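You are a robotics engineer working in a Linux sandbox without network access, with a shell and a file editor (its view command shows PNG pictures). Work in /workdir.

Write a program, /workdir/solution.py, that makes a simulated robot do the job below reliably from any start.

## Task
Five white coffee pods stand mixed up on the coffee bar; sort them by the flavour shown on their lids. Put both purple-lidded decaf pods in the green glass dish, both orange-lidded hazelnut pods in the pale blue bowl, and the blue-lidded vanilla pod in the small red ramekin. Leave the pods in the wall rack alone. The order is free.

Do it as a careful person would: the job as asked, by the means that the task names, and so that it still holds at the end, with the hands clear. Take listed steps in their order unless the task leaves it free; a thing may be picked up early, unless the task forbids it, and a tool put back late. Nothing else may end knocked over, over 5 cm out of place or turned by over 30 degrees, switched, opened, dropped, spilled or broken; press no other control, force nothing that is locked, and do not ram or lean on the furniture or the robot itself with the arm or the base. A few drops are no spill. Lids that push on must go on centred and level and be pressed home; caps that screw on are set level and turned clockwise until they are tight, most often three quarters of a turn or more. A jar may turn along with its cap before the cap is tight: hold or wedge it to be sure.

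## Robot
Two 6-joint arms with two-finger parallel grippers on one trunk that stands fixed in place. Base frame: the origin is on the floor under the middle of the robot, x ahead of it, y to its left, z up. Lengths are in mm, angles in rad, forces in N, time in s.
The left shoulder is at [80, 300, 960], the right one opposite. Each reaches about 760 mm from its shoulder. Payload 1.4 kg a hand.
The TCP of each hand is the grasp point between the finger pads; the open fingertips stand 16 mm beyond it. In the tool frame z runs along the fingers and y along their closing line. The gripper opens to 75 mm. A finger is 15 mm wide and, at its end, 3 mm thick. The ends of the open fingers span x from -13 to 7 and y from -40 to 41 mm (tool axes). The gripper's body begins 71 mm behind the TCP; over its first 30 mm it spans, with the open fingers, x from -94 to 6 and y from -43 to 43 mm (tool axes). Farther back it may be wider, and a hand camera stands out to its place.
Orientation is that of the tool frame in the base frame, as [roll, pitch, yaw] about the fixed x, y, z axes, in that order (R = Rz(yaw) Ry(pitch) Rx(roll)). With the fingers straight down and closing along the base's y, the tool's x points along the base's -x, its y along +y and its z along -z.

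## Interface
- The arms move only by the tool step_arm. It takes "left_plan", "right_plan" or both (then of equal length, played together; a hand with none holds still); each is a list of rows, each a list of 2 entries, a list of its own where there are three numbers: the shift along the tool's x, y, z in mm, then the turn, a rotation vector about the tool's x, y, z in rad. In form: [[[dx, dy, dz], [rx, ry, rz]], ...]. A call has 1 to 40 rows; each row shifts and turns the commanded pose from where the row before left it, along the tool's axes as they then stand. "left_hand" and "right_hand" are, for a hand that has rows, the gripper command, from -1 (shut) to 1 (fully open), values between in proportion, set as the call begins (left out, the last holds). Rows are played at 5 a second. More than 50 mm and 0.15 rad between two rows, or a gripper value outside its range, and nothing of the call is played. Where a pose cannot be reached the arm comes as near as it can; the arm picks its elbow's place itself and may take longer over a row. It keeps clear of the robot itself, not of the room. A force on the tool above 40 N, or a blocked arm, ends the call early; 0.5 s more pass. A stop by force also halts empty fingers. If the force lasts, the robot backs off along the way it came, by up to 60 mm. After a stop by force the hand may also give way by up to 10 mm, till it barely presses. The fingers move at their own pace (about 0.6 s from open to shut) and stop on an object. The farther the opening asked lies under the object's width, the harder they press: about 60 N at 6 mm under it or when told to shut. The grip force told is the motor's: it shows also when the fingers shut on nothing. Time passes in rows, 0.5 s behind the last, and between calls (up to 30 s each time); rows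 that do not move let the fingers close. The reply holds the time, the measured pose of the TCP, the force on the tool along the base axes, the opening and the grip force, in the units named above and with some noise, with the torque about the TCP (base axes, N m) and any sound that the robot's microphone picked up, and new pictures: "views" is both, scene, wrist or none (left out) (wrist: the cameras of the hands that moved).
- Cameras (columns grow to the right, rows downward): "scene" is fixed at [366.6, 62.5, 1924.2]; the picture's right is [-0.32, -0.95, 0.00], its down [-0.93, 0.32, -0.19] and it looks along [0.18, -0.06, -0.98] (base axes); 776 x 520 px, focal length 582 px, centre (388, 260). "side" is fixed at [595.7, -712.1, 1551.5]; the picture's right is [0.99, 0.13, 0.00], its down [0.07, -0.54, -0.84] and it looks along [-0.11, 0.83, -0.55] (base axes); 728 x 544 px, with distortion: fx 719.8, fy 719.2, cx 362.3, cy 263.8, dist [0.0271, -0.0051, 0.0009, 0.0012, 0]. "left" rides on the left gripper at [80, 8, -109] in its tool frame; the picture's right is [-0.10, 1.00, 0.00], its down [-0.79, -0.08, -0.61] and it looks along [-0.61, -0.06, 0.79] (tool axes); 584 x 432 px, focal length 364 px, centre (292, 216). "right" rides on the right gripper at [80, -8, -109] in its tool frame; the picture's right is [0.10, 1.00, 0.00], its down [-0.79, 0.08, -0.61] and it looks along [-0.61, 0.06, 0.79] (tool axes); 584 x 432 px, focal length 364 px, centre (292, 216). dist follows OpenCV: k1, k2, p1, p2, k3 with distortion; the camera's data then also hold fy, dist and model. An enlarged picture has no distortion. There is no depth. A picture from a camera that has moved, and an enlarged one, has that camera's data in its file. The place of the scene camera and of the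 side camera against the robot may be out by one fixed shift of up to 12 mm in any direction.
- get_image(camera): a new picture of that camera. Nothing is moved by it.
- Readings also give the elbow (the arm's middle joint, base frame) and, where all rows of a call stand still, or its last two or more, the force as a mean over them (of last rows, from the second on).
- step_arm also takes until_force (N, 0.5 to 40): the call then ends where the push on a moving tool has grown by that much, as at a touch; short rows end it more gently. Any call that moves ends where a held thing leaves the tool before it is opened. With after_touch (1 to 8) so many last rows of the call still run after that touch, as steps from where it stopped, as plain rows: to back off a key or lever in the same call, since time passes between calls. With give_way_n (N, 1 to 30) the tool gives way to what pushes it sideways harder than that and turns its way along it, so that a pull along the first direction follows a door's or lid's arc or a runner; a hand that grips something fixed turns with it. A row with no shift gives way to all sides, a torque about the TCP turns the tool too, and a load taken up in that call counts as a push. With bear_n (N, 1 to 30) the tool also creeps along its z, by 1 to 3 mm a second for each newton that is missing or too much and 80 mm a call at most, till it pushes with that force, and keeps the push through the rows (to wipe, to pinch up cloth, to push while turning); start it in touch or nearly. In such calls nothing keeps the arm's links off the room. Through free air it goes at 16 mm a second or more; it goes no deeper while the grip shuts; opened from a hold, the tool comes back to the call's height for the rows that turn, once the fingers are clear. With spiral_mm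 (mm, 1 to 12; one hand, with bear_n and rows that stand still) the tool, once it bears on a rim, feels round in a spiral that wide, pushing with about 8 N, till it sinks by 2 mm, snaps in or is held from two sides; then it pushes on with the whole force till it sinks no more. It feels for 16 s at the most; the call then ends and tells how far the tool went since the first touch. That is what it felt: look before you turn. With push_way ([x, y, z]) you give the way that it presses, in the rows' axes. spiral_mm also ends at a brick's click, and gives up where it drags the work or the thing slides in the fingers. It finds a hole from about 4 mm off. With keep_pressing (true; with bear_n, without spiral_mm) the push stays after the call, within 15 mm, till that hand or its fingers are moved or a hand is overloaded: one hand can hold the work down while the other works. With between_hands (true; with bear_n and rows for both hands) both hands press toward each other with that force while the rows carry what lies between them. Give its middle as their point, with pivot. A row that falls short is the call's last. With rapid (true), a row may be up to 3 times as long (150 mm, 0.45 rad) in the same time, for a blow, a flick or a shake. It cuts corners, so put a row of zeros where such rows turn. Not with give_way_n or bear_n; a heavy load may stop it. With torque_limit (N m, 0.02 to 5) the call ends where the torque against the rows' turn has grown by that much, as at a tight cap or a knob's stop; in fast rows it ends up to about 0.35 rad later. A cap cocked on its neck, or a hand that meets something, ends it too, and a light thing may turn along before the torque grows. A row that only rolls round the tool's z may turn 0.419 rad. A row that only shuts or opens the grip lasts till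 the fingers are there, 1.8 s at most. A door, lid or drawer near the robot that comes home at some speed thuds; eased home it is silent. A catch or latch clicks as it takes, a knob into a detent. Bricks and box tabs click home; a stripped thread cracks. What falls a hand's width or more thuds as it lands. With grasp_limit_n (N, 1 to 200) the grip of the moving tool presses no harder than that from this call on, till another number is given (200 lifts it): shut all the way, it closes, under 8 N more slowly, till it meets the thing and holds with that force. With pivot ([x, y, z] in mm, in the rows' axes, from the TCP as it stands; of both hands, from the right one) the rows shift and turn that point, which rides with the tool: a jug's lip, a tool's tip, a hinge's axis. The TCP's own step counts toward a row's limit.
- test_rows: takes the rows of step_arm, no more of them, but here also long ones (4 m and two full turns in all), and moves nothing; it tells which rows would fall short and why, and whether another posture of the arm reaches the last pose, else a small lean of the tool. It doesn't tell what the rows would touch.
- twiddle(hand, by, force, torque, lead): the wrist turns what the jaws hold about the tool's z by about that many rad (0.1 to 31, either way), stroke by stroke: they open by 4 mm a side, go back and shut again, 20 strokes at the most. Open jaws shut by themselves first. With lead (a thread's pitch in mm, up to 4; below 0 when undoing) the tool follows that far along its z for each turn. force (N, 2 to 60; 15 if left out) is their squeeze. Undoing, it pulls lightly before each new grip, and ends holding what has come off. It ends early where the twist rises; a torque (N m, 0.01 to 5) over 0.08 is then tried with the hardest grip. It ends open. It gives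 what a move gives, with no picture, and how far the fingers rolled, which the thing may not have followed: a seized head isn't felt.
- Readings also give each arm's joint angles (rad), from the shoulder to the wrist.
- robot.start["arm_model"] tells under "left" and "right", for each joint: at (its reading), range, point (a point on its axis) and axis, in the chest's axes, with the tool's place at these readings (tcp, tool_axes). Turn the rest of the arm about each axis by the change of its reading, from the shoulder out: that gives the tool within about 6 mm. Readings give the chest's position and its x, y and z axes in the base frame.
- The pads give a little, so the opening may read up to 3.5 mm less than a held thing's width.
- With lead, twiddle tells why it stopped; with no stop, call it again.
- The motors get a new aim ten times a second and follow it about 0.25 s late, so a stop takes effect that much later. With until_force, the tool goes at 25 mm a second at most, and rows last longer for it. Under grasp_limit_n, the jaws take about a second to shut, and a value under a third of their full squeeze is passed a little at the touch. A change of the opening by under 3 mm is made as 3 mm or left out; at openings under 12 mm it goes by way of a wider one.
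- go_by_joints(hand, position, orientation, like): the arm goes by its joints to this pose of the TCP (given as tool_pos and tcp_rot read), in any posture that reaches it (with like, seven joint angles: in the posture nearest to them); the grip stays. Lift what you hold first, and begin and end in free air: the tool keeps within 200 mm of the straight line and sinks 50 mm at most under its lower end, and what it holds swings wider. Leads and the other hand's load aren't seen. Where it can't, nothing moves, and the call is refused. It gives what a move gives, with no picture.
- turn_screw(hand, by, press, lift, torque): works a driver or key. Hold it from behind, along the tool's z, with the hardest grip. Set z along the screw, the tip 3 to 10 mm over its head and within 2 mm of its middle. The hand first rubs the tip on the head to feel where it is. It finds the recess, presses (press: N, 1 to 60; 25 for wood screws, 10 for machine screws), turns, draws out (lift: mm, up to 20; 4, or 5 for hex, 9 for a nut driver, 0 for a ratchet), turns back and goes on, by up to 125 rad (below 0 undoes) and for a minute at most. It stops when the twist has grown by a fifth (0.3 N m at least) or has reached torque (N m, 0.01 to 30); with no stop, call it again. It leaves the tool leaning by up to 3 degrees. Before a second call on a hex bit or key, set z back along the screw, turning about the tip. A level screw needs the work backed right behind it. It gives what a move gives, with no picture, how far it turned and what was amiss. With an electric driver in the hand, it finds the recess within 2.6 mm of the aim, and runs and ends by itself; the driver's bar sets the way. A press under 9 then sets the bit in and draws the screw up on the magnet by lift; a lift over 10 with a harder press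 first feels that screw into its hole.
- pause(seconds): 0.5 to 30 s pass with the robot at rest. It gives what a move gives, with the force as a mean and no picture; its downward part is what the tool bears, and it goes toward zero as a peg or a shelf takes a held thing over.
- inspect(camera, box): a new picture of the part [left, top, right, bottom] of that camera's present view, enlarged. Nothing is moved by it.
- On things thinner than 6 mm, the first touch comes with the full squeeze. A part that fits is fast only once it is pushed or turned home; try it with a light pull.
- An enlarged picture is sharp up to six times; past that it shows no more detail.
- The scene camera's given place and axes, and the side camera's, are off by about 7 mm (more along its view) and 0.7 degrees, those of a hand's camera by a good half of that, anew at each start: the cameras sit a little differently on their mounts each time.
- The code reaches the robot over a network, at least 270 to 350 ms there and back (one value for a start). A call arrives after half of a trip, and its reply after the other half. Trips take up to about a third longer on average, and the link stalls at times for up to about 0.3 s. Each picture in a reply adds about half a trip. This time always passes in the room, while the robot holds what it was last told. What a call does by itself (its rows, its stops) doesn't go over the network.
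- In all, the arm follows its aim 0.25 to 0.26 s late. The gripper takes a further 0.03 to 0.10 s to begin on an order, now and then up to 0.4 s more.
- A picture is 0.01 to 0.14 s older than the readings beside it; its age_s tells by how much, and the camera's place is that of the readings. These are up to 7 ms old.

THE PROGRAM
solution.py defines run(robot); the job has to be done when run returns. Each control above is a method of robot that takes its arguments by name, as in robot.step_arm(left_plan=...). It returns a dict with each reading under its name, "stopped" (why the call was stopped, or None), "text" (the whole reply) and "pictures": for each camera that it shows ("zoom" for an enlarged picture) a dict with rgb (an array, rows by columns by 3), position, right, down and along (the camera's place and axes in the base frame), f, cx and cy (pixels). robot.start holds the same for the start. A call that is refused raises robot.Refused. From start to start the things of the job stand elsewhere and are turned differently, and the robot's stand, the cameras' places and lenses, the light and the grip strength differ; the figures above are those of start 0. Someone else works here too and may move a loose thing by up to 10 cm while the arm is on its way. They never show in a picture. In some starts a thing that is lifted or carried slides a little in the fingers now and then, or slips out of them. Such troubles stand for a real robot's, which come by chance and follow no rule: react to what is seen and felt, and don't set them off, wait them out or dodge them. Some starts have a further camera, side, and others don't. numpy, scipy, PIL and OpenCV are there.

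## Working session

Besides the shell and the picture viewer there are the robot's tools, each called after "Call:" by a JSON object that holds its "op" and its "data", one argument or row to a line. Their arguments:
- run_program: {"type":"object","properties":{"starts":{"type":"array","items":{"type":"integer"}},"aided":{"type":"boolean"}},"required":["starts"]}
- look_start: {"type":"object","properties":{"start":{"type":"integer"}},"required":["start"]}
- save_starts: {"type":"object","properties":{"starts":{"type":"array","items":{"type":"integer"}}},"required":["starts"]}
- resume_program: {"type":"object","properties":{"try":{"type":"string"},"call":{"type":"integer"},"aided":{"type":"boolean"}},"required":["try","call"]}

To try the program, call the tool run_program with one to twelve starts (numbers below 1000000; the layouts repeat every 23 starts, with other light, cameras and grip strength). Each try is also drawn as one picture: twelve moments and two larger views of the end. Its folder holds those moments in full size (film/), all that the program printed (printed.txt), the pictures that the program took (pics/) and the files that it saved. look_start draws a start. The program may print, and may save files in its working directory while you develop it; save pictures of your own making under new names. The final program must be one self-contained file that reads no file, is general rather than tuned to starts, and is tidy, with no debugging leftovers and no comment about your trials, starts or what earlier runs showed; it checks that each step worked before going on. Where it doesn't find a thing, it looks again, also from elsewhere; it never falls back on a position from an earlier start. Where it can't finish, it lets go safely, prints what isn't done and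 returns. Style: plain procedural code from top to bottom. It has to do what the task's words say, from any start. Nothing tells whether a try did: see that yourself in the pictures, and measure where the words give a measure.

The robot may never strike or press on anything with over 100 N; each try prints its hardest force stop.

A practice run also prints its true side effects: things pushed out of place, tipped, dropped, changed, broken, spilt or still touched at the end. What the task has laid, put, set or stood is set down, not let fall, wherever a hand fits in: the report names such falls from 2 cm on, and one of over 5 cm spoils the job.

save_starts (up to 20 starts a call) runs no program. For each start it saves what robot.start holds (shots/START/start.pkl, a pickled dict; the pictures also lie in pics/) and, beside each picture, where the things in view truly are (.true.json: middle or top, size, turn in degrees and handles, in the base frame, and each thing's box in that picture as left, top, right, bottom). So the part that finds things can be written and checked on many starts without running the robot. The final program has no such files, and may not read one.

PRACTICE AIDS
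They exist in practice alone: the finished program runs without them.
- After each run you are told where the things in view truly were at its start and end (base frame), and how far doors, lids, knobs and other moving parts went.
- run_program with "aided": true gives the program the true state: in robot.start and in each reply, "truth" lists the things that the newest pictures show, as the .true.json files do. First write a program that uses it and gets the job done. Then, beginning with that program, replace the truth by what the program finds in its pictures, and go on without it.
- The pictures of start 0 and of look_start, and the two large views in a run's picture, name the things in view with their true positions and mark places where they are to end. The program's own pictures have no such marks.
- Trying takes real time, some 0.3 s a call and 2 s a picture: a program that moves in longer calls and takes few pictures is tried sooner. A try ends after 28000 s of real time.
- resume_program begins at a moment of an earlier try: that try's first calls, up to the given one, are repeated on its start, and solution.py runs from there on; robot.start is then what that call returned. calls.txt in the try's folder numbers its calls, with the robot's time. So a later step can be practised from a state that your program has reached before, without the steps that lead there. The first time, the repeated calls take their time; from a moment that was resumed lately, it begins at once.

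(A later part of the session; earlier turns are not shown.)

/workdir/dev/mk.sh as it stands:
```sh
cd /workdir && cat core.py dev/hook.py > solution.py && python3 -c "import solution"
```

```bash
cd /workdir && sed -n 420,830p core.py
```

```text
            return dict(thing, match=0.0, share=0.0)
        body = (points - middle(posed(x))) @ turn(x[3:] / 20)
        x, covariance, match = fit_edges(
            view, normals, span, lambda x: project(view, middle(thing) + x[:3] + body @ turn(x[3:] / 20).T),
            x, spread, 1.4 * np.hypot(0.5, rough) / np.sqrt(share))
    evidence = np.linalg.inv(covariance[:3, :3]) - np.diag(0.999 / spread[:3] ** 2)
    noise = np.linalg.inv(evidence) + np.eye(3) * (ROUGHNESS[thing['kind']] * 0.6 + 0.5 / scale) ** 2
    ray = thing['p'] - view['p']
    noise += np.outer(ray, ray) * (0.006 if scale > 1 else 0.05) ** 2
    score = edge_score(view, project(view, points), normals)
    return dict(posed(x), noise=noise, match=min(match, 1.6 * score), share=share)


def locate(view, thing, others, reach, lean=0.0):
    """Match a thing's outline within reach (mm) of where it is expected; lean (rad) frees its axis.

    Returns the thing as found, with its covariance (noise), its match (0 to 1) and the share in sight."""
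    others = [other for other in others if other is not thing]
    points, normals, share = outline(view, thing, others)
    if len(points) < 16:
        return dict(thing, match=0.0, share=0.0)
    scale = magnification(view, thing)
    sideways = square_grid(reach, max(1.5 / scale, reach / 14)) @ view['R'][:, :2].T
    depths = np.arange(-reach, reach + 0.1, reach / 3) if scale > 1 else [0]
    shifts = np.vstack([sideways + depth * unit(thing['p'] - view['p']) for depth in depths])
    score = edge_score(view, project(view, points + shifts[:, None]), normals)
    best = shifts[np.argmax(score - 0.05 * (shifts ** 2).sum(1) / reach ** 2)]
    near = fit_outline(view, thing, others, np.zeros(3), 1 + 10 * lean, lean)
    far = fit_outline(view, thing, others, best, 2 + 10 * lean, lean)
    return near if near['match'] > far['match'] - 0.03 and near['share'] > 0 else far


def align(view, things, span):
    """Correct a view that may be off by span pixels from the outlines of all things together."""
    def outlines(view):
        parts = [outline(view, thing, things) for thing in things]
        return np.vstack([part[0] for part in parts]), np.vstack([part[1] for part in parts])

    points, normals = (a[::2] for a in outlines(view))
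    if len(points) < 30:
        return view
    shifts = square_grid(span, 3)
    tries = [nudged(view, np.r_[ahead * view['R'][:, 2], 0, 0, roll * 300])
             for ahead in (-14, 0, 14) for roll in np.arange(-9, 9.1, 1.5) * DEG]
    scores = [edge_score(view, project(v, points) + shifts[:, None], normals) for v in tries]
    best, shift = np.unravel_index(np.argmax(scores), np.shape(scores))
    view = nudged(tries[best], np.r_[0, 0, 0, shifts[shift, 1], -shifts[shift, 0], 0] * 300 / view['f'])
    for span in (9, 7, 5, 4, 3):
        points, normals = outlines(view)
        view = nudged(view, fit_edges(view, normals, span, lambda x: project(nudged(view, x), points),
                                      np.zeros(6), np.full(6, 20.0))[0])
    return view


def camera_mount(reply, hand):
    """The hand camera's true pose in the tool frame, from the dark fingers in its picture."""
    view = make_view(reply['pictures'][hand])
    p, R = read_pose(reply, hand)
    view.update(p=R.T @ (view['p'] - p), R=R.T @ view['R'])
    finger = FINGER_OUTLINE + [0, reply[hand + '_gripper_width'] / 2, 0]
    parts = [walk(view, finger), walk(view, finger[::-1] * [1, -1, 1])]
    points, normals = (np.vstack(a) for a in zip(*parts))
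    shifts = np.array(list(itertools.product(np.arange(-12, 12.1, 1.2), repeat=3)))
    uv = project(view, points - shifts[:, None])
    light = cv2.extractChannel(view['lab'], 0)
    contrast = np.tanh((sample(light, uv + 2 * normals) - sample(light, uv - 2 * normals)) / 12).mean(1)
    x = np.r_[shifts[np.argmax(contrast)], 0, 0, 0]
    for span in (5, 3, 3):
        x, _, match = fit_edges(view, normals, span, lambda x: project(nudged(view, x), points), x,
                                np.array([4, 4, 4, 2, 2, 2.0]))
    view = nudged(view, x) if match > 0.5 else view
    return view['p'], view['R']


# ---------------------------------------------------------------- what stands where

def camera_pose(w, camera, error):
    if camera == 'scene':
        p, R = w['mount'][camera]
        return p + error[:3], turn(error[3:]) @ R
    p, R = true_pose(camera, read_pose(w['reply'], camera), error)
    return p + R @ w['mount'][camera][0], R @ w['mount'][camera][1]


def view_of(w, camera, picture, shrink=1):
    """A picture with its camera's best known pose, and with the parts that the robot hides left out."""
    view = make_view(picture, shrink)
    view['p'], view['R'] = camera_pose(w, camera, w['x'][ERRORS[camera]])
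    for hand in HANDS if camera == 'scene' else [camera]:
        p, R = tool_pose(w, hand)
        width = w['reply'][hand + '_gripper_width']
        solids = [finger_points(width, side, zs) for side in (-1, 1) for zs in ((17.5, -13), (-13, -66))]
        solids.append(np.array(list(itertools.product((-94, 8), (-75, 75), (-60, -80)))))
        if w['held'] is not None and w['held']['hand'] == hand:
            solids.append(pod_points(w['held']))
        if camera == 'scene':
            solids.append(np.array(list(itertools.product((-125, 100), (-40, 40), (-90, -240)))))
            joints = arm_points(hand, inverse(hand, p, R))
            for a, b in zip(joints, joints[1:]):
                hide(view, np.vstack([ring(a, UP, 55, n=8), ring(b, UP, 55, n=8)]))
        for solid in solids:
            hide(view, p + solid @ R.T)
    return view


def loosen(w, thing, spread):
    """Forget what was known of a thing's place, but for that spread."""
    slot = thing['slot']
    w['x'][slot] = thing['p']
    w['P'][slot, :] = w['P'][:, slot] = 0
    w['P'][slot, slot] = np.square(spread)


def learn(w, camera, view, sightings):
    """Update the filter from things found in a view. Tells whether all agreed; one that doesn't was moved."""
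    if not sightings:
        return True
    index = ERRORS[camera]
    seen = np.concatenate([(s['p'] - view['p']) @ view['R'] for s in sightings])
    noise = np.zeros((len(seen), len(seen)))
    blocks = [np.arange(3 * i, 3 * i + 3) for i in range(len(sightings))]
    for block, s in zip(blocks, sightings):
        noise[np.ix_(block, block)] = view['R'].T @ s['noise'] @ view['R']
    used = np.concatenate([index] + [s['slot'] for s in sightings])

    def expected(x):
        p, R = camera_pose(w, camera, x[index])
        return np.concatenate([(x[s['slot']] - p) @ R for s in sightings])

    x = w['x']
    for step in range(12):
        now = expected(x)
        H = np.zeros((len(seen), STATE_SIZE))
        for i in used:
            H[:, i] = (expected(x + 1e-4 * np.eye(STATE_SIZE)[i]) - now) / 1e-4
        surprise = seen - now + H @ (x - w['x'])
        weight = np.linalg.inv(H @ w['P'] @ H.T + noise)
        gain = w['P'] @ H.T @ weight
        x = w['x'] + gain @ surprise
        pull = weight @ surprise
        misfit = [pull[b] @ np.linalg.solve(weight[np.ix_(b, b)], pull[b]) for b in blocks]
        if step >= 2 and max(misfit) < 16:
            break
        if 2 <= step < 11:
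            block, slot = blocks[np.argmax(misfit)], sightings[np.argmax(misfit)]['slot']
            w['P'][slot[:2], slot[:2]] += 30 ** 2
            noise[np.ix_(block, block)] *= 2
    w['x'], w['P'] = x, w['P'] - gain @ H @ w['P']
    w['P'] = (w['P'] + w['P'].T) / 2
    for thing in w['things']:
        thing['p'] = x[thing['slot']]
    return step == 2


def vessel_of(things, pod):
    return next((t for t in things if t['kind'] != 'pod' and holds(t, pod)), None)


def among(thing, things):
    return any(thing is other for other in things)


def is_held(w, thing):
    return w['held'] is not None and w['held']['pod'] is thing


def is_landmark(things, thing):
    """Whether it stands upright on the bar, so that its height and axis are known."""
    return thing['kind'] != 'pod' or (thing['axis'][2] > 0.99 and vessel_of(things, thing) is None)


def resting(pod, things):
    """The pod, lowered on to the bar or into the vessel under it."""
    points = pod_points(pod)
    return dict(pod, p=pod['p'] + np.max(floor_under(vessel_of(things, pod), points) - points[:, 2]) * UP)


def floor_under(vessel, points):
    if vessel is None:
        return BAR_TOP
    radii, heights = np.array(INSIDE[vessel['kind']]).T
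    foot = vessel['p'][2] - HEIGHT[vessel['kind']]
    return foot + np.interp(np.linalg.norm((points - vessel['p'])[:, :2], axis=1), radii, heights)


def colour_at(view, points, percentile=50):
    uv = project(view, points)
    uv = uv[in_sight(view, uv)]
    return np.percentile(sample(view['rgb'], uv), percentile, axis=0) + 5 if len(uv) else np.ones(3)


def tint(colour):
    return np.log(colour[[0, 2]] / colour[1])


def flavour_of(view, pod):
    """The colour of a pod's lid, or None where it doesn't show."""
    if unit(view['p'] - pod['p']) @ pod['axis'] < 0.25:
        return None
    white = colour_at(view, ring(pod['p'], pod['axis'], 14), 70)
    hue = tint(colour_at(view, ring(pod['p'], pod['axis'], 21))) - tint(white)
    name = max(LID_TINT, key=lambda name: unit(hue) @ unit(np.array(LID_TINT[name])))
    typical = np.array(LID_TINT[name])
    clear = unit(hue) @ unit(typical) > 0.85 and np.linalg.norm(hue) > 0.35 * np.linalg.norm(typical)
    return name if clear and white.max() > 90 else None


def has_its_colour(view, vessel):
    kind = vessel['kind']
    if kind == 'ramekin':
        bands = [tint(colour_at(view, ring(vessel['p'], UP, r, d))) for r, d in ((41.5, 0), (42, 8), (41, 20))]
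        return max(red - blue for red, blue in bands) > 0.25
    colour = colour_at(view, ring(vessel['p'], UP, 0.82 * RADIUS[kind], 15))
    red, blue = tint(colour)
    if kind == 'bowl':
        return blue - red > 0.03 and blue > -0.12 and colour.max() > 60
    return blue < -0.3 and red < 0.05 and colour.max() < 150


def bar_grid(height):
    """Places at that height over the bar, as far as an arm reaches."""
    x, y = np.meshgrid(np.arange(410, 800, 3.0), np.arange(-520, 640, 3.0))
    return np.c_[x.ravel(), y.ravel(), np.full(x.size, BAR_TOP + height)]


def best_places(places, scores, count, least):
    """Indices of the best scores whose places lie apart."""
    scores, picked = scores.copy(), []
    while len(picked) < count and len(scores) and scores.max() > least:
        picked.append(np.argmax(scores))
        scores[np.linalg.norm((places - places[picked[-1]])[:, :2], axis=1) < 25] = 0
    return picked


def round_things(view, kind, others, count):
    """Upright things of a kind whose top shows in the view, the best matches first."""
    places = bar_grid(HEIGHT[kind])
    places = places[in_sight(dict(view, free=np.ones_like(view['free'])), project(view, places))]
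    score = np.zeros(len(places))
    radii = (RADIUS[kind], 17.5) if kind == 'pod' else (RIM_LINE[kind],)
    for radius in radii:
        uv = project(view, places[:, None] + ring(np.zeros(3), UP, radius, n=24))
        tangents = np.roll(uv, 1, 1) - np.roll(uv, -1, 1)
        score += edge_score(view, uv, tangents[..., ::-1] * [1, -1]) / len(radii)
    found = []
    for i in best_places(places, score, count, 0.22):
        thing = {'kind': kind, 'p': places[i], 'axis': UP}
        if kind == 'pod' and vessel_of(others, thing) is not None:
            top = resting(thing, others)['p'][2]
            ray = thing['p'] - view['p']
            thing = locate(view, dict(thing, p=view['p'] + ray * (top - view['p'][2]) / ray[2]), others, 4, 0.15)
        else:
            thing = locate(view, thing, others, 4)
        if thing['match'] > (0.55 if kind == 'pod' else 0.4) and thing['share'] > 0.4:
            found.append(thing)
    return sorted(found, key=lambda thing: -thing['match'])


def toppled_pods(view, things, count):
    """Pods that lie on their side, lean or stand on their lid, where none of the things explains the picture."""
    light = cv2.blur(view['rgb'].min(2), (7, 7))
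    places = bar_grid(24)
    uv = project(view, places)
    keep = in_sight(view, uv)
    dark = np.percentile(light[pixels(light, uv[keep])], 20) if keep.any() else 255
    keep &= light[pixels(light, uv)] > max(1.7 * dark, dark + 25)
    for thing in things:
        if thing['kind'] == 'pod':
            keep &= np.linalg.norm((places - middle(thing))[:, :2], axis=1) > 30
    places = places[keep]
    axes = [np.cos(rise) * level(heading) + np.sin(rise) * UP for rise, n in ((10 * DEG, 24), (50 * DEG, 12))
            for heading in np.arange(n) * 2 * np.pi / n] + [-UP]
    score, best = np.zeros(len(places)), np.zeros(len(places), int)
    tiles = np.floor(places[:, :2] / 80)
    unmasked = dict(view, free=np.ones_like(view['free']))
    for tile in np.unique(tiles, axis=0):
        here = np.flatnonzero((tiles == tile).all(1))
        centre = places[here].mean(0)
        for k, axis in enumerate(axes):
            points, normals, share = outline(unmasked, {'kind': 'pod', 'p': centre + 22 * axis, 'axis': axis})
            if share > 0.5:
                s = edge_score(view, project(view, points - centre + places[here, None]), normals)
                best[here] = np.where(s > score[here], k, best[here])
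                score[here] = np.maximum(s, score[here])
    found = []
    for i in best_places(places, score, 8, 0.35):
        pod = {'kind': 'pod', 'p': places[i] + 22 * axes[best[i]], 'axis': axes[best[i]]}
        pod = locate(view, resting(pod, things), things, 6, 0.15)
        if pod['match'] > 0.65 and pod['share'] > 0.5:
            found.append(dict(pod, flavour=flavour_of(view, pod), match=pod['match'] + score[i]))
    return distinct(sorted(found, key=lambda pod: -pod['match']), things)[:count]


def distinct(pods, things):
    """The pods that overlap neither a pod among the things nor one earlier in the list."""
    taken = [thing for thing in things if thing['kind'] == 'pod']
    known = len(taken)
    for pod in pods:
        if all(np.linalg.norm((middle(pod) - middle(other))[:2]) > 32 for other in taken):
            taken.append(pod)
    return taken[known:]


def detect(view, known, pod_count):
    """The vessels and pods in a view that aren't among the known things."""
    found = []
    for kind in INSIDE:
        if all(thing['kind'] != kind for thing in known):
            found += [v for v in round_things(view, kind, [], 5) if has_its_colour(view, v)][:1]
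    pods = [dict(pod, flavour=flavour_of(view, pod)) for pod in round_things(view, 'pod', known + found, 14)]
    missing = pod_count - sum(thing['kind'] == 'pod' for thing in known)
    pods = distinct([pod for pod in pods if pod['flavour']], known)[:missing]
    if len(pods) < missing:
        pods += toppled_pods(view, known + found + pods, missing - len(pods))
    return found + pods


def adopt(w, camera, view, found, fresh):
    """Match what was found to the things of the job and update their places; these join the list fresh."""
    def unlikeliness(pair):
        thing, sighting = pair
        distance = np.linalg.norm(thing['p'] - sighting['p'])
        if thing['kind'] != 'pod':
            return distance
        strayed = thing['put'] and vessel_of(found + fresh, sighting) is None
        return distance + 1000 * strayed + 2000 * (sighting['flavour'] is None)

    pairs = [(thing, sighting) for thing in w['job'] for sighting in found if not is_held(w, thing)
             and thing['kind'] == sighting['kind'] and sighting.get('flavour') in (None, thing.get('flavour'))]
    sightings = []
    for thing, sighting in sorted(pairs, key=unlikeliness):
        if among(thing, fresh) or among(sighting, sightings):
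            continue
        steady = is_landmark(w['things'], thing) and np.linalg.norm((thing['p'] - sighting['p'])[:2]) < 5
        on_bar = is_landmark(found + fresh, sighting)
        if not (steady and on_bar):
            thing.update(p=sighting['p'].copy(), axis=sighting['axis'])
            thing['p'][2] = BAR_TOP + HEIGHT[thing['kind']] if on_bar else resting(thing, found + fresh)['p'][2]
            loosen(w, thing, [30, 30, 0.5 if on_bar else 4])
        sighting['slot'] = thing['slot']
        fresh.append(thing)
        sightings.append(sighting)
    w['things'] = [thing for thing in w['job'] if among(thing, w['things'] + fresh)]
    learn(w, camera, view, sightings)


def survey(w, thorough=False):
    """Find everything anew; what the scene camera doesn't show is sought with the hand cameras.

    A pod that was put home may lie there unseen: only a thorough survey goes looking for it."""
    known, fresh = w['things'], []
    pod_count = len(FLAVOURS) - (w['held'] is not None)

    def missing():
        return [thing for thing in w['job'] if not among(thing, fresh) and not is_held(w, thing)]

    for _ in range(2):
        if missing():
            scene = view_of(w, 'scene', w['robot'].get_image(camera='scene')['pictures']['scene'])
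            adopt(w, 'scene', scene, detect(scene, fresh, pod_count), fresh)
    for heading, hand in itertools.product((-20, 15), HANDS):
        if w['held'] is None and fresh and any(thorough or not thing.get('put') for thing in missing()):
            w['things'] = list(fresh)
            look_over_bar(w, hand, heading * DEG)
            view = view_of(w, hand, w['reply']['pictures'][hand], 2)
            adopt(w, hand, view, detect(view, fresh, pod_count), fresh)
            park(w, hand)
    hidden = [thing for thing in missing() if among(thing, known) and not thorough
              and (thing.get('put') or outline(scene, thing)[2] < 0.5)]
    w['things'] = fresh + hidden


def look(w, target):
    """Refine the estimate from the last pictures. Tells whether everything in sight is still in its place."""
    in_place = True
    for camera, picture in w['reply']['pictures'].items():
        view = view_of(w, camera, picture)
        sightings = []
        for thing in w['things']:
            landmark = is_landmark(w['things'], thing)
            if landmark or (thing is target and camera != 'scene'):
                s = locate(view, thing, w['things'], 12 if thing is target else 8, 0 if landmark else 0.1)
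                if s['match'] > 0.55 and s['share'] > 0.25:
                    sightings.append(s)
                elif s['match'] < 0.45 and s['share'] > 0.25 if thing is target else s['match'] < 0.3 and s['share'] > 0.85:
                    in_place = False
        in_place &= learn(w, camera, view, sightings)
    return in_place


def look_over_bar(w, hand, heading):
    """Look at the bar from above its front edge, and calibrate the arm on what is known there."""
    front = min([thing['p'][0] - RADIUS[thing['kind']] for thing in w['things']] + [480])
    goal = np.r_[front - 45, HANDS[hand] * (300 + 380 * np.tan(heading)), 1080, HANDS[hand] * heading, 28 * DEG]
    move(w, hand, [goal], views='wrist')
    view = view_of(w, hand, w['reply']['pictures'][hand])
    landmarks = [thing for thing in w['things'] if is_landmark(w['things'], thing)]
    if not w['calibrated'][hand]:
        view = align(view, landmarks, 66)
    sightings = [locate(view, thing, w['things'], 6) for thing in landmarks]
    sightings = [s for s in sightings if s['match'] > 0.55 and s['share'] > 0.4]
    if len(sightings) >= 3 or w['calibrated'][hand]:
        learn(w, hand, view, sightings)
        w['calibrated'][hand] = True


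# ---------------------------------------------------------------- moving

def send(w, hand, rows, width=None, **options):
    """Play rows, which the robot counts from its last aim. A hindrance changes that aim, so it is set anew."""
    if width is not None:
```

```bash
cd /workdir && sed -n 830,1300p core.py
```

```text
    if width is not None:
        options[hand + '_hand'] = float(np.clip(2 * width / OPEN - 1, -1, 1))
    w['reply'] = reply = w['robot'].step_arm(**{hand + '_plan': rows}, **options)
    if not reply['stopped'] and 'out of reach' not in reply['text']:
        return True
    w['aim'][hand] = read_pose(reply, hand)
    try:
        w['reply'] = w['robot'].go_by_joints(hand=hand, position=reply[hand + '_tool_pos'],
                                             orientation=reply[hand + '_tcp_rot'], like=reply[hand + '_joint angles'])
    except w['robot'].Refused:
        pass
    return False


def still(n):
    return [[[0, 0, 0], [0, 0, 0]]] * n


def move(w, hand, goals, step=35, views='none', **options):
    """Take the true tool through the goals, at step mm a row. Tells whether it got there unhindered."""
    before = as_goal(*true_pose(hand, w['aim'][hand], w['x'][ERRORS[hand]]))
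    forget_local_error(w, hand, np.linalg.norm(goals[-1][:3] - before[:3]))
    p, R = w['aim'][hand]
    rows = []
    for goal in goals:
        n = int(max(np.linalg.norm((goal - before)[:3]) / step, np.abs(goal - before)[3:].max() / 0.08)) + 1
        for i in range(1, n + 1):
            point = within_reach(w, hand, before + (goal - before) * i / n, 0.28)
            if point is None:
                return False
            next_p, next_R = forward(hand, joints_for(w, hand, point))
            shift, rotvec = next_p - p, Rotation.from_matrix(R.T @ next_R).as_rotvec()
            parts = int(max(np.linalg.norm(shift) / 48, np.linalg.norm(rotvec) / 0.14)) + 1
            for _ in range(parts):
                rows.append([(R.T @ shift / parts).tolist(), (rotvec / parts).tolist()])
                p, R = p + shift / parts, R @ turn(rotvec / parts)
        rows += still(1)
        before = goal
    for first in range(0, len(rows), 40):
        p, R = w['aim'][hand]
        for shift, rotvec in rows[first:first + 40]:
            p, R = p + R @ shift, R @ turn(rotvec)
        w['aim'][hand] = p, R
        if not send(w, hand, rows[first:first + 40], views=views if first + 40 >= len(rows) else 'none', **options):
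            return False
    return True


def forget_local_error(w, hand, distance):
    """Backlash and flex change as the arm moves: what was learnt of them fades with the distance."""
    local = ERRORS[hand][9:]
    kept = 0.9 * np.exp(-distance / 150)
    w['x'][local] *= kept
    w['P'][local, :] *= kept
    w['P'][:, local] *= kept
    w['P'][local, local] += (1 - kept ** 2) * LOCAL_SPREAD ** 2


def settle(w, hand, goal, tolerance, press=10):
    """Creep to a goal, aiming past it by what the soft joints lag, downward by press at most. Returns the miss."""
    trim = np.zeros(3)
    for _ in range(5):
        if not move(w, hand, [shifted(goal, trim)], step=6):
            break
        miss = goal[:3] - tool_pose(w, hand)[0]
        wanted = np.clip(trim + 0.8 * miss, [-10, -10, -press], 10)
        if np.linalg.norm(miss) < tolerance or np.linalg.norm(wanted - trim) < 1:
            break
        trim = wanted
    return np.linalg.norm(goal[:3] - tool_pose(w, hand)[0])


def here(w, hand):
    return as_goal(*tool_pose(w, hand))


def park(w, hand):
    """Rise clear of everything, then draw back out of the scene camera's sight."""
    goal = np.r_[250, HANDS[hand] * 420, 1085, HANDS[hand] * 30 * DEG, 35 * DEG]
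    for attempt in range(3):
        if move(w, hand, [raised(w, hand, here(w, hand), hand_balls(hand, OPEN), SAFE_HEIGHT + 20 * attempt), goal]):
            break
    if np.linalg.norm(read_pose(w['reply'], hand)[0] - w['aim'][hand][0]) > 14:
        w['aim'][hand] = read_pose(w['reply'], hand)


# ---------------------------------------------------------------- planning

HEADING_OFFSETS = np.array([0, 12, -12, 24, -24, 36, -36, 48, -48]) * DEG


def grasp_goal(pod, heading, tilt):
    """An upright pod is pinched by its flange, any other round its middle."""
    goal = np.r_[0, 0, 0, heading, tilt]
    if pod['axis'][2] > 0.8:
        return shifted(goal, pod['p'] - tool_axes(goal) @ [-3, 0, 3])
    return shifted(goal, middle(pod) - tool_axes(goal) @ [0, 0, 6])


def backed_off(goal, distance):
    return shifted(goal, -distance * tool_axes(goal)[:, 2])


def in_hand(pod, p, R):
    return {'kind': 'pod', 'p': (pod['p'] - p) @ R, 'axis': pod['axis'] @ R}


def plan_pick(w, hand, pod, tilt):
    """The cost and goal of the clearest grasp at that tilt."""
    best = (np.inf, None)
    balls = hand_balls(hand, OPEN)
    for offset in HEADING_OFFSETS:
        goal = grasp_goal(pod, bearing(hand, pod['p']) + offset, tilt)
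        cost = (offset / (20 * DEG)) ** 2 + ((tilt - 42 * DEG) / (15 * DEG)) ** 2
        if abs(pod['axis'][2]) < 0.8:
            cost += 100 * (pod['axis'] @ tool_axes(goal)[:, 1]) ** 2 * (pod['axis'] @ level(goal[3])) ** 2
            cost += 8 * (pod['axis'] @ tool_axes(goal)[:, 1]) ** 2
        if cost >= best[0]:
            continue
        reachable = within_reach(w, hand, shifted(goal, 10 * UP))
        if reachable is None or reachable[4] > tilt:
            continue
        path = [backed_off(goal, distance) for distance in (0, 12, 25, 45, 65, 85)]
        cost += crowding(clearance(path + [shifted(goal, 20 * UP)], balls, w['things']))
        best = min(best, (cost, goal), key=lambda option: option[0])
    return best


def release_goal(w, hand, held, vessel, spot, heading, tilt, gap):
    """Where the tool is when the held pod hangs gap over a spot in the vessel or, without one, on the bar."""
    goal = np.r_[0, 0, 0, heading, tilt]
    for _ in range(3):
        R = tool_axes(goal)
        goal[:3] = (spot + (0 if vessel is None else vessel['p']) - R @ middle(held)) * [1, 1, 0]
        points = goal[:3] + pod_points(held) @ R.T
        goal[2] = np.max(floor_under(vessel, points) - points[:, 2]) + gap
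        reachable = within_reach(w, hand, goal)
        if reachable is None or reachable[4] == goal[4]:
            break
        goal = reachable
    return reachable


def spots_in(w, hand, pod, vessel, room):
    """Offsets from the vessel's middle, with their costs. The first of two pods goes to the far side."""
    ahead = bearing(hand, vessel['p'])
    inside = [middle(t) - vessel['p'] for t in w['things'] if t['kind'] == 'pod' and t is not pod and holds(vessel, t)]
    if FLAVOURS.count(pod['flavour']) == 1:
        return [(back ** 2 / 12, -back * level(ahead)) for back in (0, 4, 9)]
    if not inside:
        flat = INSIDE[vessel['kind']][1][0] - SHAPE['pod'][-1][-1][0]
        return [(abs(a) / 10 + less / 2, (flat - less) * level(ahead + a * DEG))
                for less in (1, 8, 15) for a in (0, 25, -25)]
    spots = [r * level(ahead + a * DEG) for r in range(16, int(RADIUS[vessel['kind']]) - 28, 6) for a in range(0, 360, 15)]
    apart = [min(np.linalg.norm((spot - other)[:2]) for other in inside) for spot in spots]
    return [(spot @ spot / 300 + (max(0, 2 * RADIUS['pod'] + room - d) / 3) ** 2, spot)
            for spot, d in zip(spots, apart) if d > 44]


def plan_place(w, hand, pod, held, tilt, room=8, limit=np.inf):
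    """The cost and the choices (spot, heading, tilt, gap) of the best release that costs less than limit."""
    vessel = home_of(w, pod)
    others = [thing for thing in w['things'] if thing is not pod]
    bystanders = [thing for thing in others if thing is not vessel]
    balls, load = hand_balls(hand, 2 * RADIUS['pod'] + 8), pod_balls(held, -4)
    options = [(cost + (offset / (20 * DEG)) ** 2 + gap ** 2 / 10, spot, offset, gap)
               for cost, spot in spots_in(w, hand, pod, vessel, room)
               for offset in HEADING_OFFSETS for gap in (1, 5, 10, 15, 20, 27, 36)]
    best = (limit, None)
    for cost, spot, offset, gap in sorted(options, key=lambda option: option[0]):
        if cost >= best[0]:
            break
        heading = bearing(hand, vessel['p'] + spot) + offset
        goal = release_goal(w, hand, held, vessel, spot, heading, tilt, gap)
        if goal is None:
            continue
        cost += ((goal[4] - tilt) / (9 * DEG)) ** 2
        if cost + crowding(clearance([goal], balls, others)) >= best[0]:
            continue
        path = [goal] + [release_goal(w, hand, held, vessel, spot, heading, goal[4], gap + rise) for rise in (14, 28, 42)]
        path = [point for point in path if point is not None]
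        cost += crowding(clearance(path, balls, others)) + crowding(clearance(path, load, bystanders))
        if cost < best[0]:
            best = (cost, (spot, heading, tilt, gap))
    return best


def plan(w, pods):
    """The hand, pod and grasp for the pod that can be put home with the most room."""
    picks = []
    for pod, hand, tilt in itertools.product(pods, HANDS, np.arange(30, 67, 6) * DEG):
        if w['calibrated'][hand]:
            cost, goal = plan_pick(w, hand, pod, tilt)
            reach = sum(np.linalg.norm(t['p'] - arm_base(hand)) for t in (pod, home_of(w, pod)))
            if goal is not None:
                picks.append((cost + reach / 100 + 10 * pod['tries'], hand, pod, goal))
    best = (np.inf, None)
    for cost, hand, pod, goal in sorted(picks, key=lambda pick: pick[0]):
        if cost >= best[0]:
            break
        held = in_hand(pod, goal[:3], tool_axes(goal))
        more, choice = plan_place(w, hand, pod, held, goal[4], limit=best[0] - cost)
        if choice is not None:
            best = (cost + more, (hand, pod, goal))
    return best[1]


def home_of(w, pod):
    return next((thing for thing in w['things'] if thing['kind'] == HOME[pod['flavour']]), None)


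def is_sorted(w, pod):
    vessel = home_of(w, pod)
    return vessel is not None and among(pod, w['things']) and holds(vessel, pod)


# ---------------------------------------------------------------- picking and placing

def has_pod(w, hand):
    return 28 < w['reply'][hand + '_gripper_width'] < 66


def feel_for_pod(w, hand):
    """Find how the pod sits in the fingers, from the last hand picture."""
    held, w['held'] = w['held'], None
    view = view_of(w, hand, w['reply']['pictures'][hand])
    w['held'] = held
    view['p'], view['R'] = w['mount'][hand]
    guesses = [dict(held, axis=turn([0, swing * DEG, 0]) @ held['axis']) for swing in (0, -20, 20)]
    found = max((locate(view, guess, [], 9, 0.2) for guess in guesses), key=lambda s: s['match'])
    if found['match'] > 0.55:
        held.update(p=found['p'], axis=found['axis'])
    return found['match'] > 0.55


def pick(w, hand, pod, goal):
    """Close in on the pod along the fingers, looking on the way, and grip it."""
    def before(distance):
        return backed_off(grasp_goal(pod, *goal[3:]), distance)

    above = raised(w, hand, before(85), hand_balls(hand, OPEN), SAFE_HEIGHT)
    if not move(w, hand, [above, before(85)], views='both', width=OPEN) or not look(w, pod):
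        return False
    if not move(w, hand, [before(38)], step=12, views='wrist') or not look(w, pod):
        return False
    if not move(w, hand, [before(38), before(4)], step=8, views='wrist') or not look(w, pod):
        return False
    if settle(w, hand, before(0), 2) > 6:
        return False
    send(w, hand, still(6), width=0, grasp_limit_n=GRIP_FORCE)
    if not has_pod(w, hand):
        return False
    held = in_hand(pod, *tool_pose(w, hand))
    held['p'][1] -= middle(held)[1]
    w['held'] = dict(held, hand=hand, pod=pod, tilt=goal[4])
    w['things'] = [thing for thing in w['things'] if thing is not pod]
    pod['put'] = False
    return True


def carry(w, hand, goal, least, views='none'):
    """Take the held pod over the goal, with its foot at least that high and clear of everything on the way."""
    load = pod_balls(w['held'])
    balls = np.vstack([hand_balls(hand, 2 * RADIUS['pod']), load])
    for height in np.arange(least, max(least, SAFE_HEIGHT) + 60, 6):
        ends = [raised(w, hand, end, load, height) for end in (here(w, hand), goal)]
        if clearance(np.linspace(*ends, 30), balls, w['things']) > 14:
            break
    return move(w, hand, ends, step=18, views=views) and has_pod(w, hand)


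def place(w, hand, pod):
    """Put the held pod in its vessel. If things have been moved, find them anew, keeping it over the bar."""
    held, origin = w['held'], here(w, hand)
    lifted = raised(w, hand, origin, pod_balls(held), pod['p'][2] + 14)
    move(w, hand, [lifted], step=10, views='wrist')
    if not has_pod(w, hand):
        return False
    feel_for_pod(w, hand)
    for room, aside in ((8, 0), (12, 130), (16, 0), (20, 130)):
        vessel = home_of(w, pod)
        choice = vessel and plan_place(w, hand, pod, held, held['tilt'], room)[1]
        if choice and lower(w, hand, vessel, choice):
            return True
        if not has_pod(w, hand) or not carry(w, hand, shifted(origin, [0, aside, 0]), SAFE_HEIGHT):
            return False
        survey(w)
    return False


def lower(w, hand, vessel, choice):
    """Come at the vessel from in front, lower the pod into it, looking on the way, and let go."""
    held, (spot, heading, tilt, gap) = w['held'], choice

    def release(rise=0):
        goal = release_goal(w, hand, held, vessel, spot, heading, tilt, gap + rise)
        return here(w, hand) if goal is None else goal

    over_rim = vessel['p'][2] + 14
    in_front_of = np.r_[release()[:3] - (RADIUS[vessel['kind']] + 20) * level(heading), heading, tilt]
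    if not carry(w, hand, in_front_of, over_rim, 'both') or not look(w, vessel):
        return False
    feel_for_pod(w, hand)
    rise = max(12, over_rim - floor_under(vessel, np.array([vessel['p'] + spot]))[0] - gap)
    if not carry(w, hand, release(rise), over_rim, 'both') or not look(w, vessel):
        return False
    feel_for_pod(w, hand)
    if not move(w, hand, [release(rise), release(12)], step=8) or not has_pod(w, hand):
        return False
    if here(w, hand)[2] > release(12)[2] + 18 or settle(w, hand, release(), 3, 2) > 13 or not has_pod(w, hand):
        return False
    pod = held['pod']
    open_hand(w, hand)
    pod['put'] = holds(vessel, pod)
    return True


def open_hand(w, hand):
    """Open just enough to free the pod, and note where it is."""
    held, (p, R) = w['held'], tool_pose(w, hand)
    send(w, hand, still(4), width=w['reply'][hand + '_gripper_width'] + 11)
    held['pod'].update(p=p + R @ held['p'], axis=R @ held['axis'])
    loosen(w, held['pod'], [10, 10, 10])
    w['things'].append(held['pod'])
    w['held'] = None


def set_down(w, hand):
    """Stand the held pod on the bar, as near as there is room to where it was picked."""
    held = w['held']
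    balls = np.vstack([hand_balls(hand, OPEN), pod_balls(held, -8)])
    options = []
    for aside in (0, 40, -40, 80, -80, 120, -120):
        spot = middle(held['pod']) + [0, aside, 0]
        goal = release_goal(w, hand, held, None, spot, bearing(hand, spot), held['tilt'], 1)
        if goal is not None:
            options.append((abs(aside) / 40 + crowding(clearance([goal], balls, w['things'])), goal))
    if options:
        goal = min(options, key=lambda option: option[0])[1]
        if carry(w, hand, goal, SAFE_HEIGHT) and move(w, hand, [shifted(goal, 12 * UP)], step=8):
            settle(w, hand, goal, 3, 2)
    open_hand(w, hand)


# ---------------------------------------------------------------- the job

def new_world(robot):
    reply = robot.start
    scene = make_view(reply['pictures']['scene'])
    w = {'robot': robot, 'reply': reply, 'held': None, 'things': [],
         'x': np.zeros(STATE_SIZE), 'P': np.eye(STATE_SIZE),
         'aim': {hand: read_pose(reply, hand) for hand in HANDS},
         'calibrated': {hand: False for hand in HANDS},
         'mount': {'scene': (scene['p'], scene['R']), **{hand: camera_mount(reply, hand) for hand in HANDS}}}
    w['job'] = [{'kind': kind} for kind in INSIDE] + [{'kind': 'pod', 'flavour': f, 'tries': 0, 'put': False} for f in FLAVOURS]
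    for i, thing in enumerate(w['job']):
        thing.update(p=np.zeros(3), axis=UP, slot=36 + 3 * i + np.arange(3))
    for hand in HANDS:
        # The joints may be degrees off while the fingertips, as they now stand, are only millimetres off.
        p, R = w['aim'][hand]
        links = np.eye(15)
        links[6:9, :6] = np.array([p - forward(hand, inverse(hand, p, R) + 1e-3 * e)[0] for e in np.eye(6)]).T / 1e-3
        spread = np.r_[np.array([0.8, 1, 1, 3.5, 2.5, 2.5]) * DEG, 6, 6, 6, LOCAL_SPREAD]
        w['P'][np.ix_(ERRORS[hand], ERRORS[hand])] = links * spread ** 2 @ links.T
    w['P'][ERRORS['scene'], ERRORS['scene']] = np.square([9, 9, 10] + [0.6 * DEG] * 3)
    return w


def run(robot):
    w = new_world(robot)
    for hand in HANDS:
        move(w, hand, [shifted(here(w, hand), [-25, 0, 95])])
        park(w, hand)
    survey(w)
    for hand in HANDS:
        for heading in (-20, -30, -8):
            if not w['calibrated'][hand]:
                look_over_bar(w, hand, heading * DEG)
        park(w, hand)

    pods = [thing for thing in w['job'] if thing['kind'] == 'pod']
    for _ in range(20):
        survey(w)
        waiting = [pod for pod in w['things'] if pod['kind'] == 'pod' and home_of(w, pod) and not is_sorted(w, pod)]
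        step = plan(w, [pod for pod in waiting if pod['tries'] < 6])
        if step is None:
            break
        hand, pod, goal = step
        pod['tries'] += 1
        if pick(w, hand, pod, goal) and not place(w, hand, pod) and has_pod(w, hand):
            set_down(w, hand)
        w['held'] = None
        park(w, hand)

    left_over = [pod for pod in pods if not is_sorted(w, pod)]
    for pod in left_over:
        print(f"Not done: a pod with a {pod['flavour']} lid is not in the {HOME[pod['flavour']]}.")
    if not left_over:
        print('All five pods are sorted.')
```

```bash
cd /workdir && sh dev/mk.sh && cat dev/hook.py && cat dev/rep.py && cat dev/events.py && cat dev/ed.py
```

```text
# ================================================================ DEV ONLY
import pickle as _pk, time as _tm, traceback as _tb
np.set_printoptions(suppress=True, linewidth=200, precision=1)
_L = {'f': None, 'n': 0, 'w': None, 'truth': {}, 'replies': [], 'inlook': False, 'loc': []}


def _log(*a):
    print(*a, file=_L['f'], flush=True)


def _name(t):
    return (t.get('flavour') or t['kind'])[:4] + (str((int(t['slot'][0]) - 36) // 3) if 'slot' in t else '')


def _true_things(r):
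    T = r.get('truth')
    T = T if isinstance(T, list) or T is None else T['things']
    kinds = {'coffee pod': 'pod', 'ramekin': 'ramekin', 'cereal bowl': 'bowl', 'candy dish': 'dish'}
    return [dict(t, kind=kinds[t['name']]) for t in T or [] if t['name'] in kinds]


def _err(t):
    T = [u for u in _L['truth'].get('now', []) if u['kind'] == t['kind']]
    if not T:
        return ''
    e = min((middle(t) - np.array(u['centre']) for u in T), key=np.linalg.norm)
    return 'err%s' % e if np.linalg.norm(e) < 60 else 'err?'


class _Robot:
    def __init__(self, robot):
        self.r, self.start, self.Refused = robot, robot.start, robot.Refused

    def __getattr__(self, name):
        def call(**k):
            r = getattr(self.r, name)(**k)
            _L['n'] += 1
            _L['replies'].append((name, k, dict(r)))
            if r.get('truth') is not None and r.get('pictures'):
                _L['truth']['now'] = _true_things(r)
            if name == 'step_arm':
                h = 'left' if 'left_plan' in k else 'right'
                w = _L['w']
                _L['hand'] = h
                g = as_goal(*true_pose(h, read_pose(r, h), w['x'][ERRORS[h]]))
                _log('  #%d t%.0f %s n%d' % (_L['n'], r['t'], h[0], len(k[h + '_plan'])), g[:3], g[3:] / DEG, 'lag', read_pose(r, h)[0] - w['aim'][h][0],
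                     'w', r[h + '_gripper_width'], 'gf', r[h + '_grasp_force'], 'F', r[h + '_force'], r['stopped'] or '',
                     'SHORT' if 'short' in r['text'] else '', [l for l in r['text'].split('\n') if 'sound' in l or 'heard' in l] or '')
            else:
                _log('  #%d %s' % (_L['n'], name))
                if name == 'go_by_joints':
                    print('resync at', _L['n'])
            return r
        return call


def _overlay(view, things, tag):
    im = view['rgb'].astype(np.uint8).copy()
    im[view['free'] == 0] = im[view['free'] == 0] * 0.6 + np.array([0, 0, 60])
    for t in things:
        pts = outline(view, t, things)[0]
        for u in project(view, pts):
            cv2.circle(im, tuple(np.rint(u).astype(int).tolist()), 1, (0, 255, 0), -1)
    cv2.putText(im, '%d %s' % (_L['n'], tag), (4, 16), 0, .55, (255, 255, 0), 2)
    cv2.imwrite('d%03d_%s.jpg' % (_L['n'], tag), im[..., ::-1])


def _wrap(name):
    def deco(f):
        orig = globals()[name]
        globals()[name] = lambda *a, **k: f(orig, *a, **k)
    return deco


@_wrap('new_world')
def _(orig, robot):
    _L['w'] = orig(robot)
    return _L['w']


@_wrap('locate')
def _(orig, view, thing, *a, **k):
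    s = orig(view, thing, *a, **k)
    if _L['inlook'] and s['share'] > 0.1:
        _L['loc'].append('%s%s m%.2f s%.2f d%.0f' % ('S:' if view['rgb'].shape[1] > 600 else '', _name(thing), s['match'], s['share'], np.linalg.norm(s['p'] - thing['p'])))
    return s


def _looked(tag, w, hand, f):
    _L['inlook'], _L['loc'] = True, []
    before = tool_pose(w, hand)[0]
    out = f()
    _L['inlook'] = False
    _log(tag, out, 'tool moved', tool_pose(w, hand)[0] - before, '|', ', '.join(_L['loc']))
    return out


@_wrap('look')
def _(orig, w, target):
    hand = _L['hand']
    out = _looked('look', w, hand, lambda: orig(w, target))
    if target is not None:
        _log('   target', _name(target), target['p'], _err(target))
    for cam, pic in w['reply']['pictures'].items():
        if cam in (hand, 'scene'):
            _overlay(view_of(w, cam, pic), w['things'], cam)
    return out


@_wrap('look_over_bar')
def _(orig, w, hand, *a):
    _looked('over_bar', w, hand, lambda: orig(w, hand, *a))
    _log('   cal', w['calibrated'], w['x'][ERRORS[hand]][:6] / DEG, w['x'][ERRORS[hand]][6:9])
    _overlay(view_of(w, hand, w['reply']['pictures'][hand]), w['things'], hand)


@_wrap('learn')
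def _(orig, w, camera, view, sightings):
    out = orig(w, camera, view, sightings)
    if not out:
        _log('   MISFIT', camera)
    return out


@_wrap('feel_for_pod')
def _(orig, w, hand):
    p0 = w['held']['p'].copy()
    out = _looked('feel', w, hand, lambda: orig(w, hand))
    held = w['held']
    p, R = tool_pose(w, hand)
    world = {'kind': 'pod', 'p': p + R @ held['p'], 'axis': R @ held['axis']}
    _log('   held', p0, '->', held['p'], 'lean %.0f' % (np.arccos(world['axis'][2]) / DEG), _err(world))
    view = make_view(w['reply']['pictures'][hand]); view['p'], view['R'] = w['mount'][hand]
    _overlay(view, [held], 'held')
    return out


@_wrap('survey')
def _(orig, w, *a, **k):
    orig(w, *a, **k)
    _log('SURVEY', len(w['things']))
    for t in w['things']:
        v = vessel_of(w['things'], t) if t['kind'] == 'pod' else None
        _log('     ', _name(t), t['p'], 'lean %.0f' % (np.arccos(np.clip(t['axis'][2], -1, 1)) / DEG), v['kind'] if v else '', _err(t))
    last = [r for n, k, r in _L['replies'] if 'scene' in r.get('pictures', {})][-1]
    _overlay(view_of(w, 'scene', last['pictures']['scene']), w['things'], 'survey')


@_wrap('plan')
def _(orig, w, pods):
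    t = _tm.time()
    _L['inplan'] = True
    out = orig(w, pods)
    _L['inplan'] = False
    _log('PLAN %.1fs' % (_tm.time() - t), out and (out[0], _name(out[1]), out[2][:3], out[2][3:] / DEG))
    return out


@_wrap('plan_place')
def _(orig, *a, **k):
    out = orig(*a, **k)
    if not _L.get('inplan'):
        _log('plan_place cost %.1f' % out[0], out[1] and (out[1][0], 'head %.0f tilt %.0f gap %s' % (out[1][1] / DEG, out[1][2] / DEG, out[1][3])))
    return out


for _n in ('pick', 'place', 'lower', 'set_down'):
    @_wrap(_n)
    def _(orig, *a, _n=_n, **k):
        out = orig(*a, **k)
        _log('==', _n, out)
        if not out and _n != 'set_down':
            print(_n, 'failed at call', _L['n'])
        return out


_run = run


def run(robot):
    _L['f'] = open('log.txt', 'w')
    try:
        _run(_Robot(robot))
    except Exception:
        _log(_tb.format_exc())
        print(_tb.format_exc()[-700:])
    finally:
        _pk.dump([('start', {}, dict(robot.start))] + _L['replies'], open('log.pkl', 'wb'))
"""Compact report of run folders."""
import sys,re
for d in sys.argv[1:]:
    L=open(d+'/log.txt').read().split('\n'); out=[]; last=''
    for i,l in enumerate(L):
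        if l.startswith('  #'): last=l
        n=last.split()[0] if last else ''
        if l.startswith('PLAN'):
            m=re.search(r"'(\w+)', '(\w+)'.*array\(\[(.*)\]\)\)",l)
            out.append('\n   '+('%s %s(%s)'%(m[1][0],m[2],' '.join(x.strip().split('.')[0] for x in m[3].split(','))) if m else 'end'))
        elif l.startswith('plan_place'):
            m=re.search(r"cost (\S+).*gap (\d+)",l); out.append('c%s/g%s'%(m[1],m[2]) if m else 'NOPLACE')
        elif 'MISFIT' in l: out.append('MISFIT'+n)
        elif l.startswith('look False'): out.append('LOOK'+n)
        elif l.startswith('feel False'): out.append('feel'+n)
        elif l.startswith('==') and 'True' not in l: out.append(l[3:].replace(' False','!')+n)
        elif l.startswith('== lower True'):
            m=re.search(r'\] \[\s*\S+\s+(\S+?)\s*\] lag \[(.*?)\]',last); out.append('rel tilt %s lag %s'%(m[1],m[2].split()[-1]) if m else 'rel')
        elif 'SHORT' in l: out.append('SHORT'+n)
        elif l.startswith('SURVEY') and l.split()[1]!='8': out.append('S'+l.split()[1]+n)
        elif l.startswith('      ') and 'lean' in l:
            m=re.search(r'(\w+) \[.*lean (\d+)',l)
            if m and int(m[2])>25: out.append('%s@%s'%(m[1],m[2]))
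        elif l.startswith('over_bar'): out.append('ob')
        elif 'Traceback' in l: out.append('CRASH')
    print(d,' '.join(out))
"""Things that moved between truths while not in a hand; and slips."""
import sys,pickle; sys.path.insert(0,'/workdir')
import core as C, numpy as np
for d in sys.argv[1:]:
    L=pickle.load(open(d+'/log.pkl','rb')); prev=None; out=[]
    for i,e in enumerate(L):
        r=e[2] if isinstance(e,tuple) else e
        T=r.get('truth')
        if T is None or 'scene' not in r.get('pictures',{}): continue
        T=[t for t in (T if isinstance(T,list) else T['things']) if t['name'] in ('coffee pod','ramekin','cereal bowl','candy dish')]
        if prev:
            for t in T:
                c=np.array(t['centre']); same=[np.array(u['centre']) for u in prev if u['name']==t['name']]
                if same and min(np.linalg.norm(c-u) for u in same)>8 and (t['name']!='coffee pod' or (c[2]<950 and sum(u['name']=='coffee pod' for u in prev)==5)):
                    out.append('#%d %s -> %s'%(i,t['name'],c.tolist()))
        prev=T
    print(d,out)
class Ed:
    def __init__(s,f='/workdir/core.py'): s.f=f; s.t=open(f).read()
    def rep(s,old,new):
        assert s.t.count(old)==1,(s.t.count(old),old); s.t=s.t.replace(old,new)
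    def between(s,a,b,new):
        i=s.t.index(a); j=s.t.index(b,i); s.t=s.t[:i]+new+s.t[j:]
    def save(s): open(s.f,'w').write(s.t)
```

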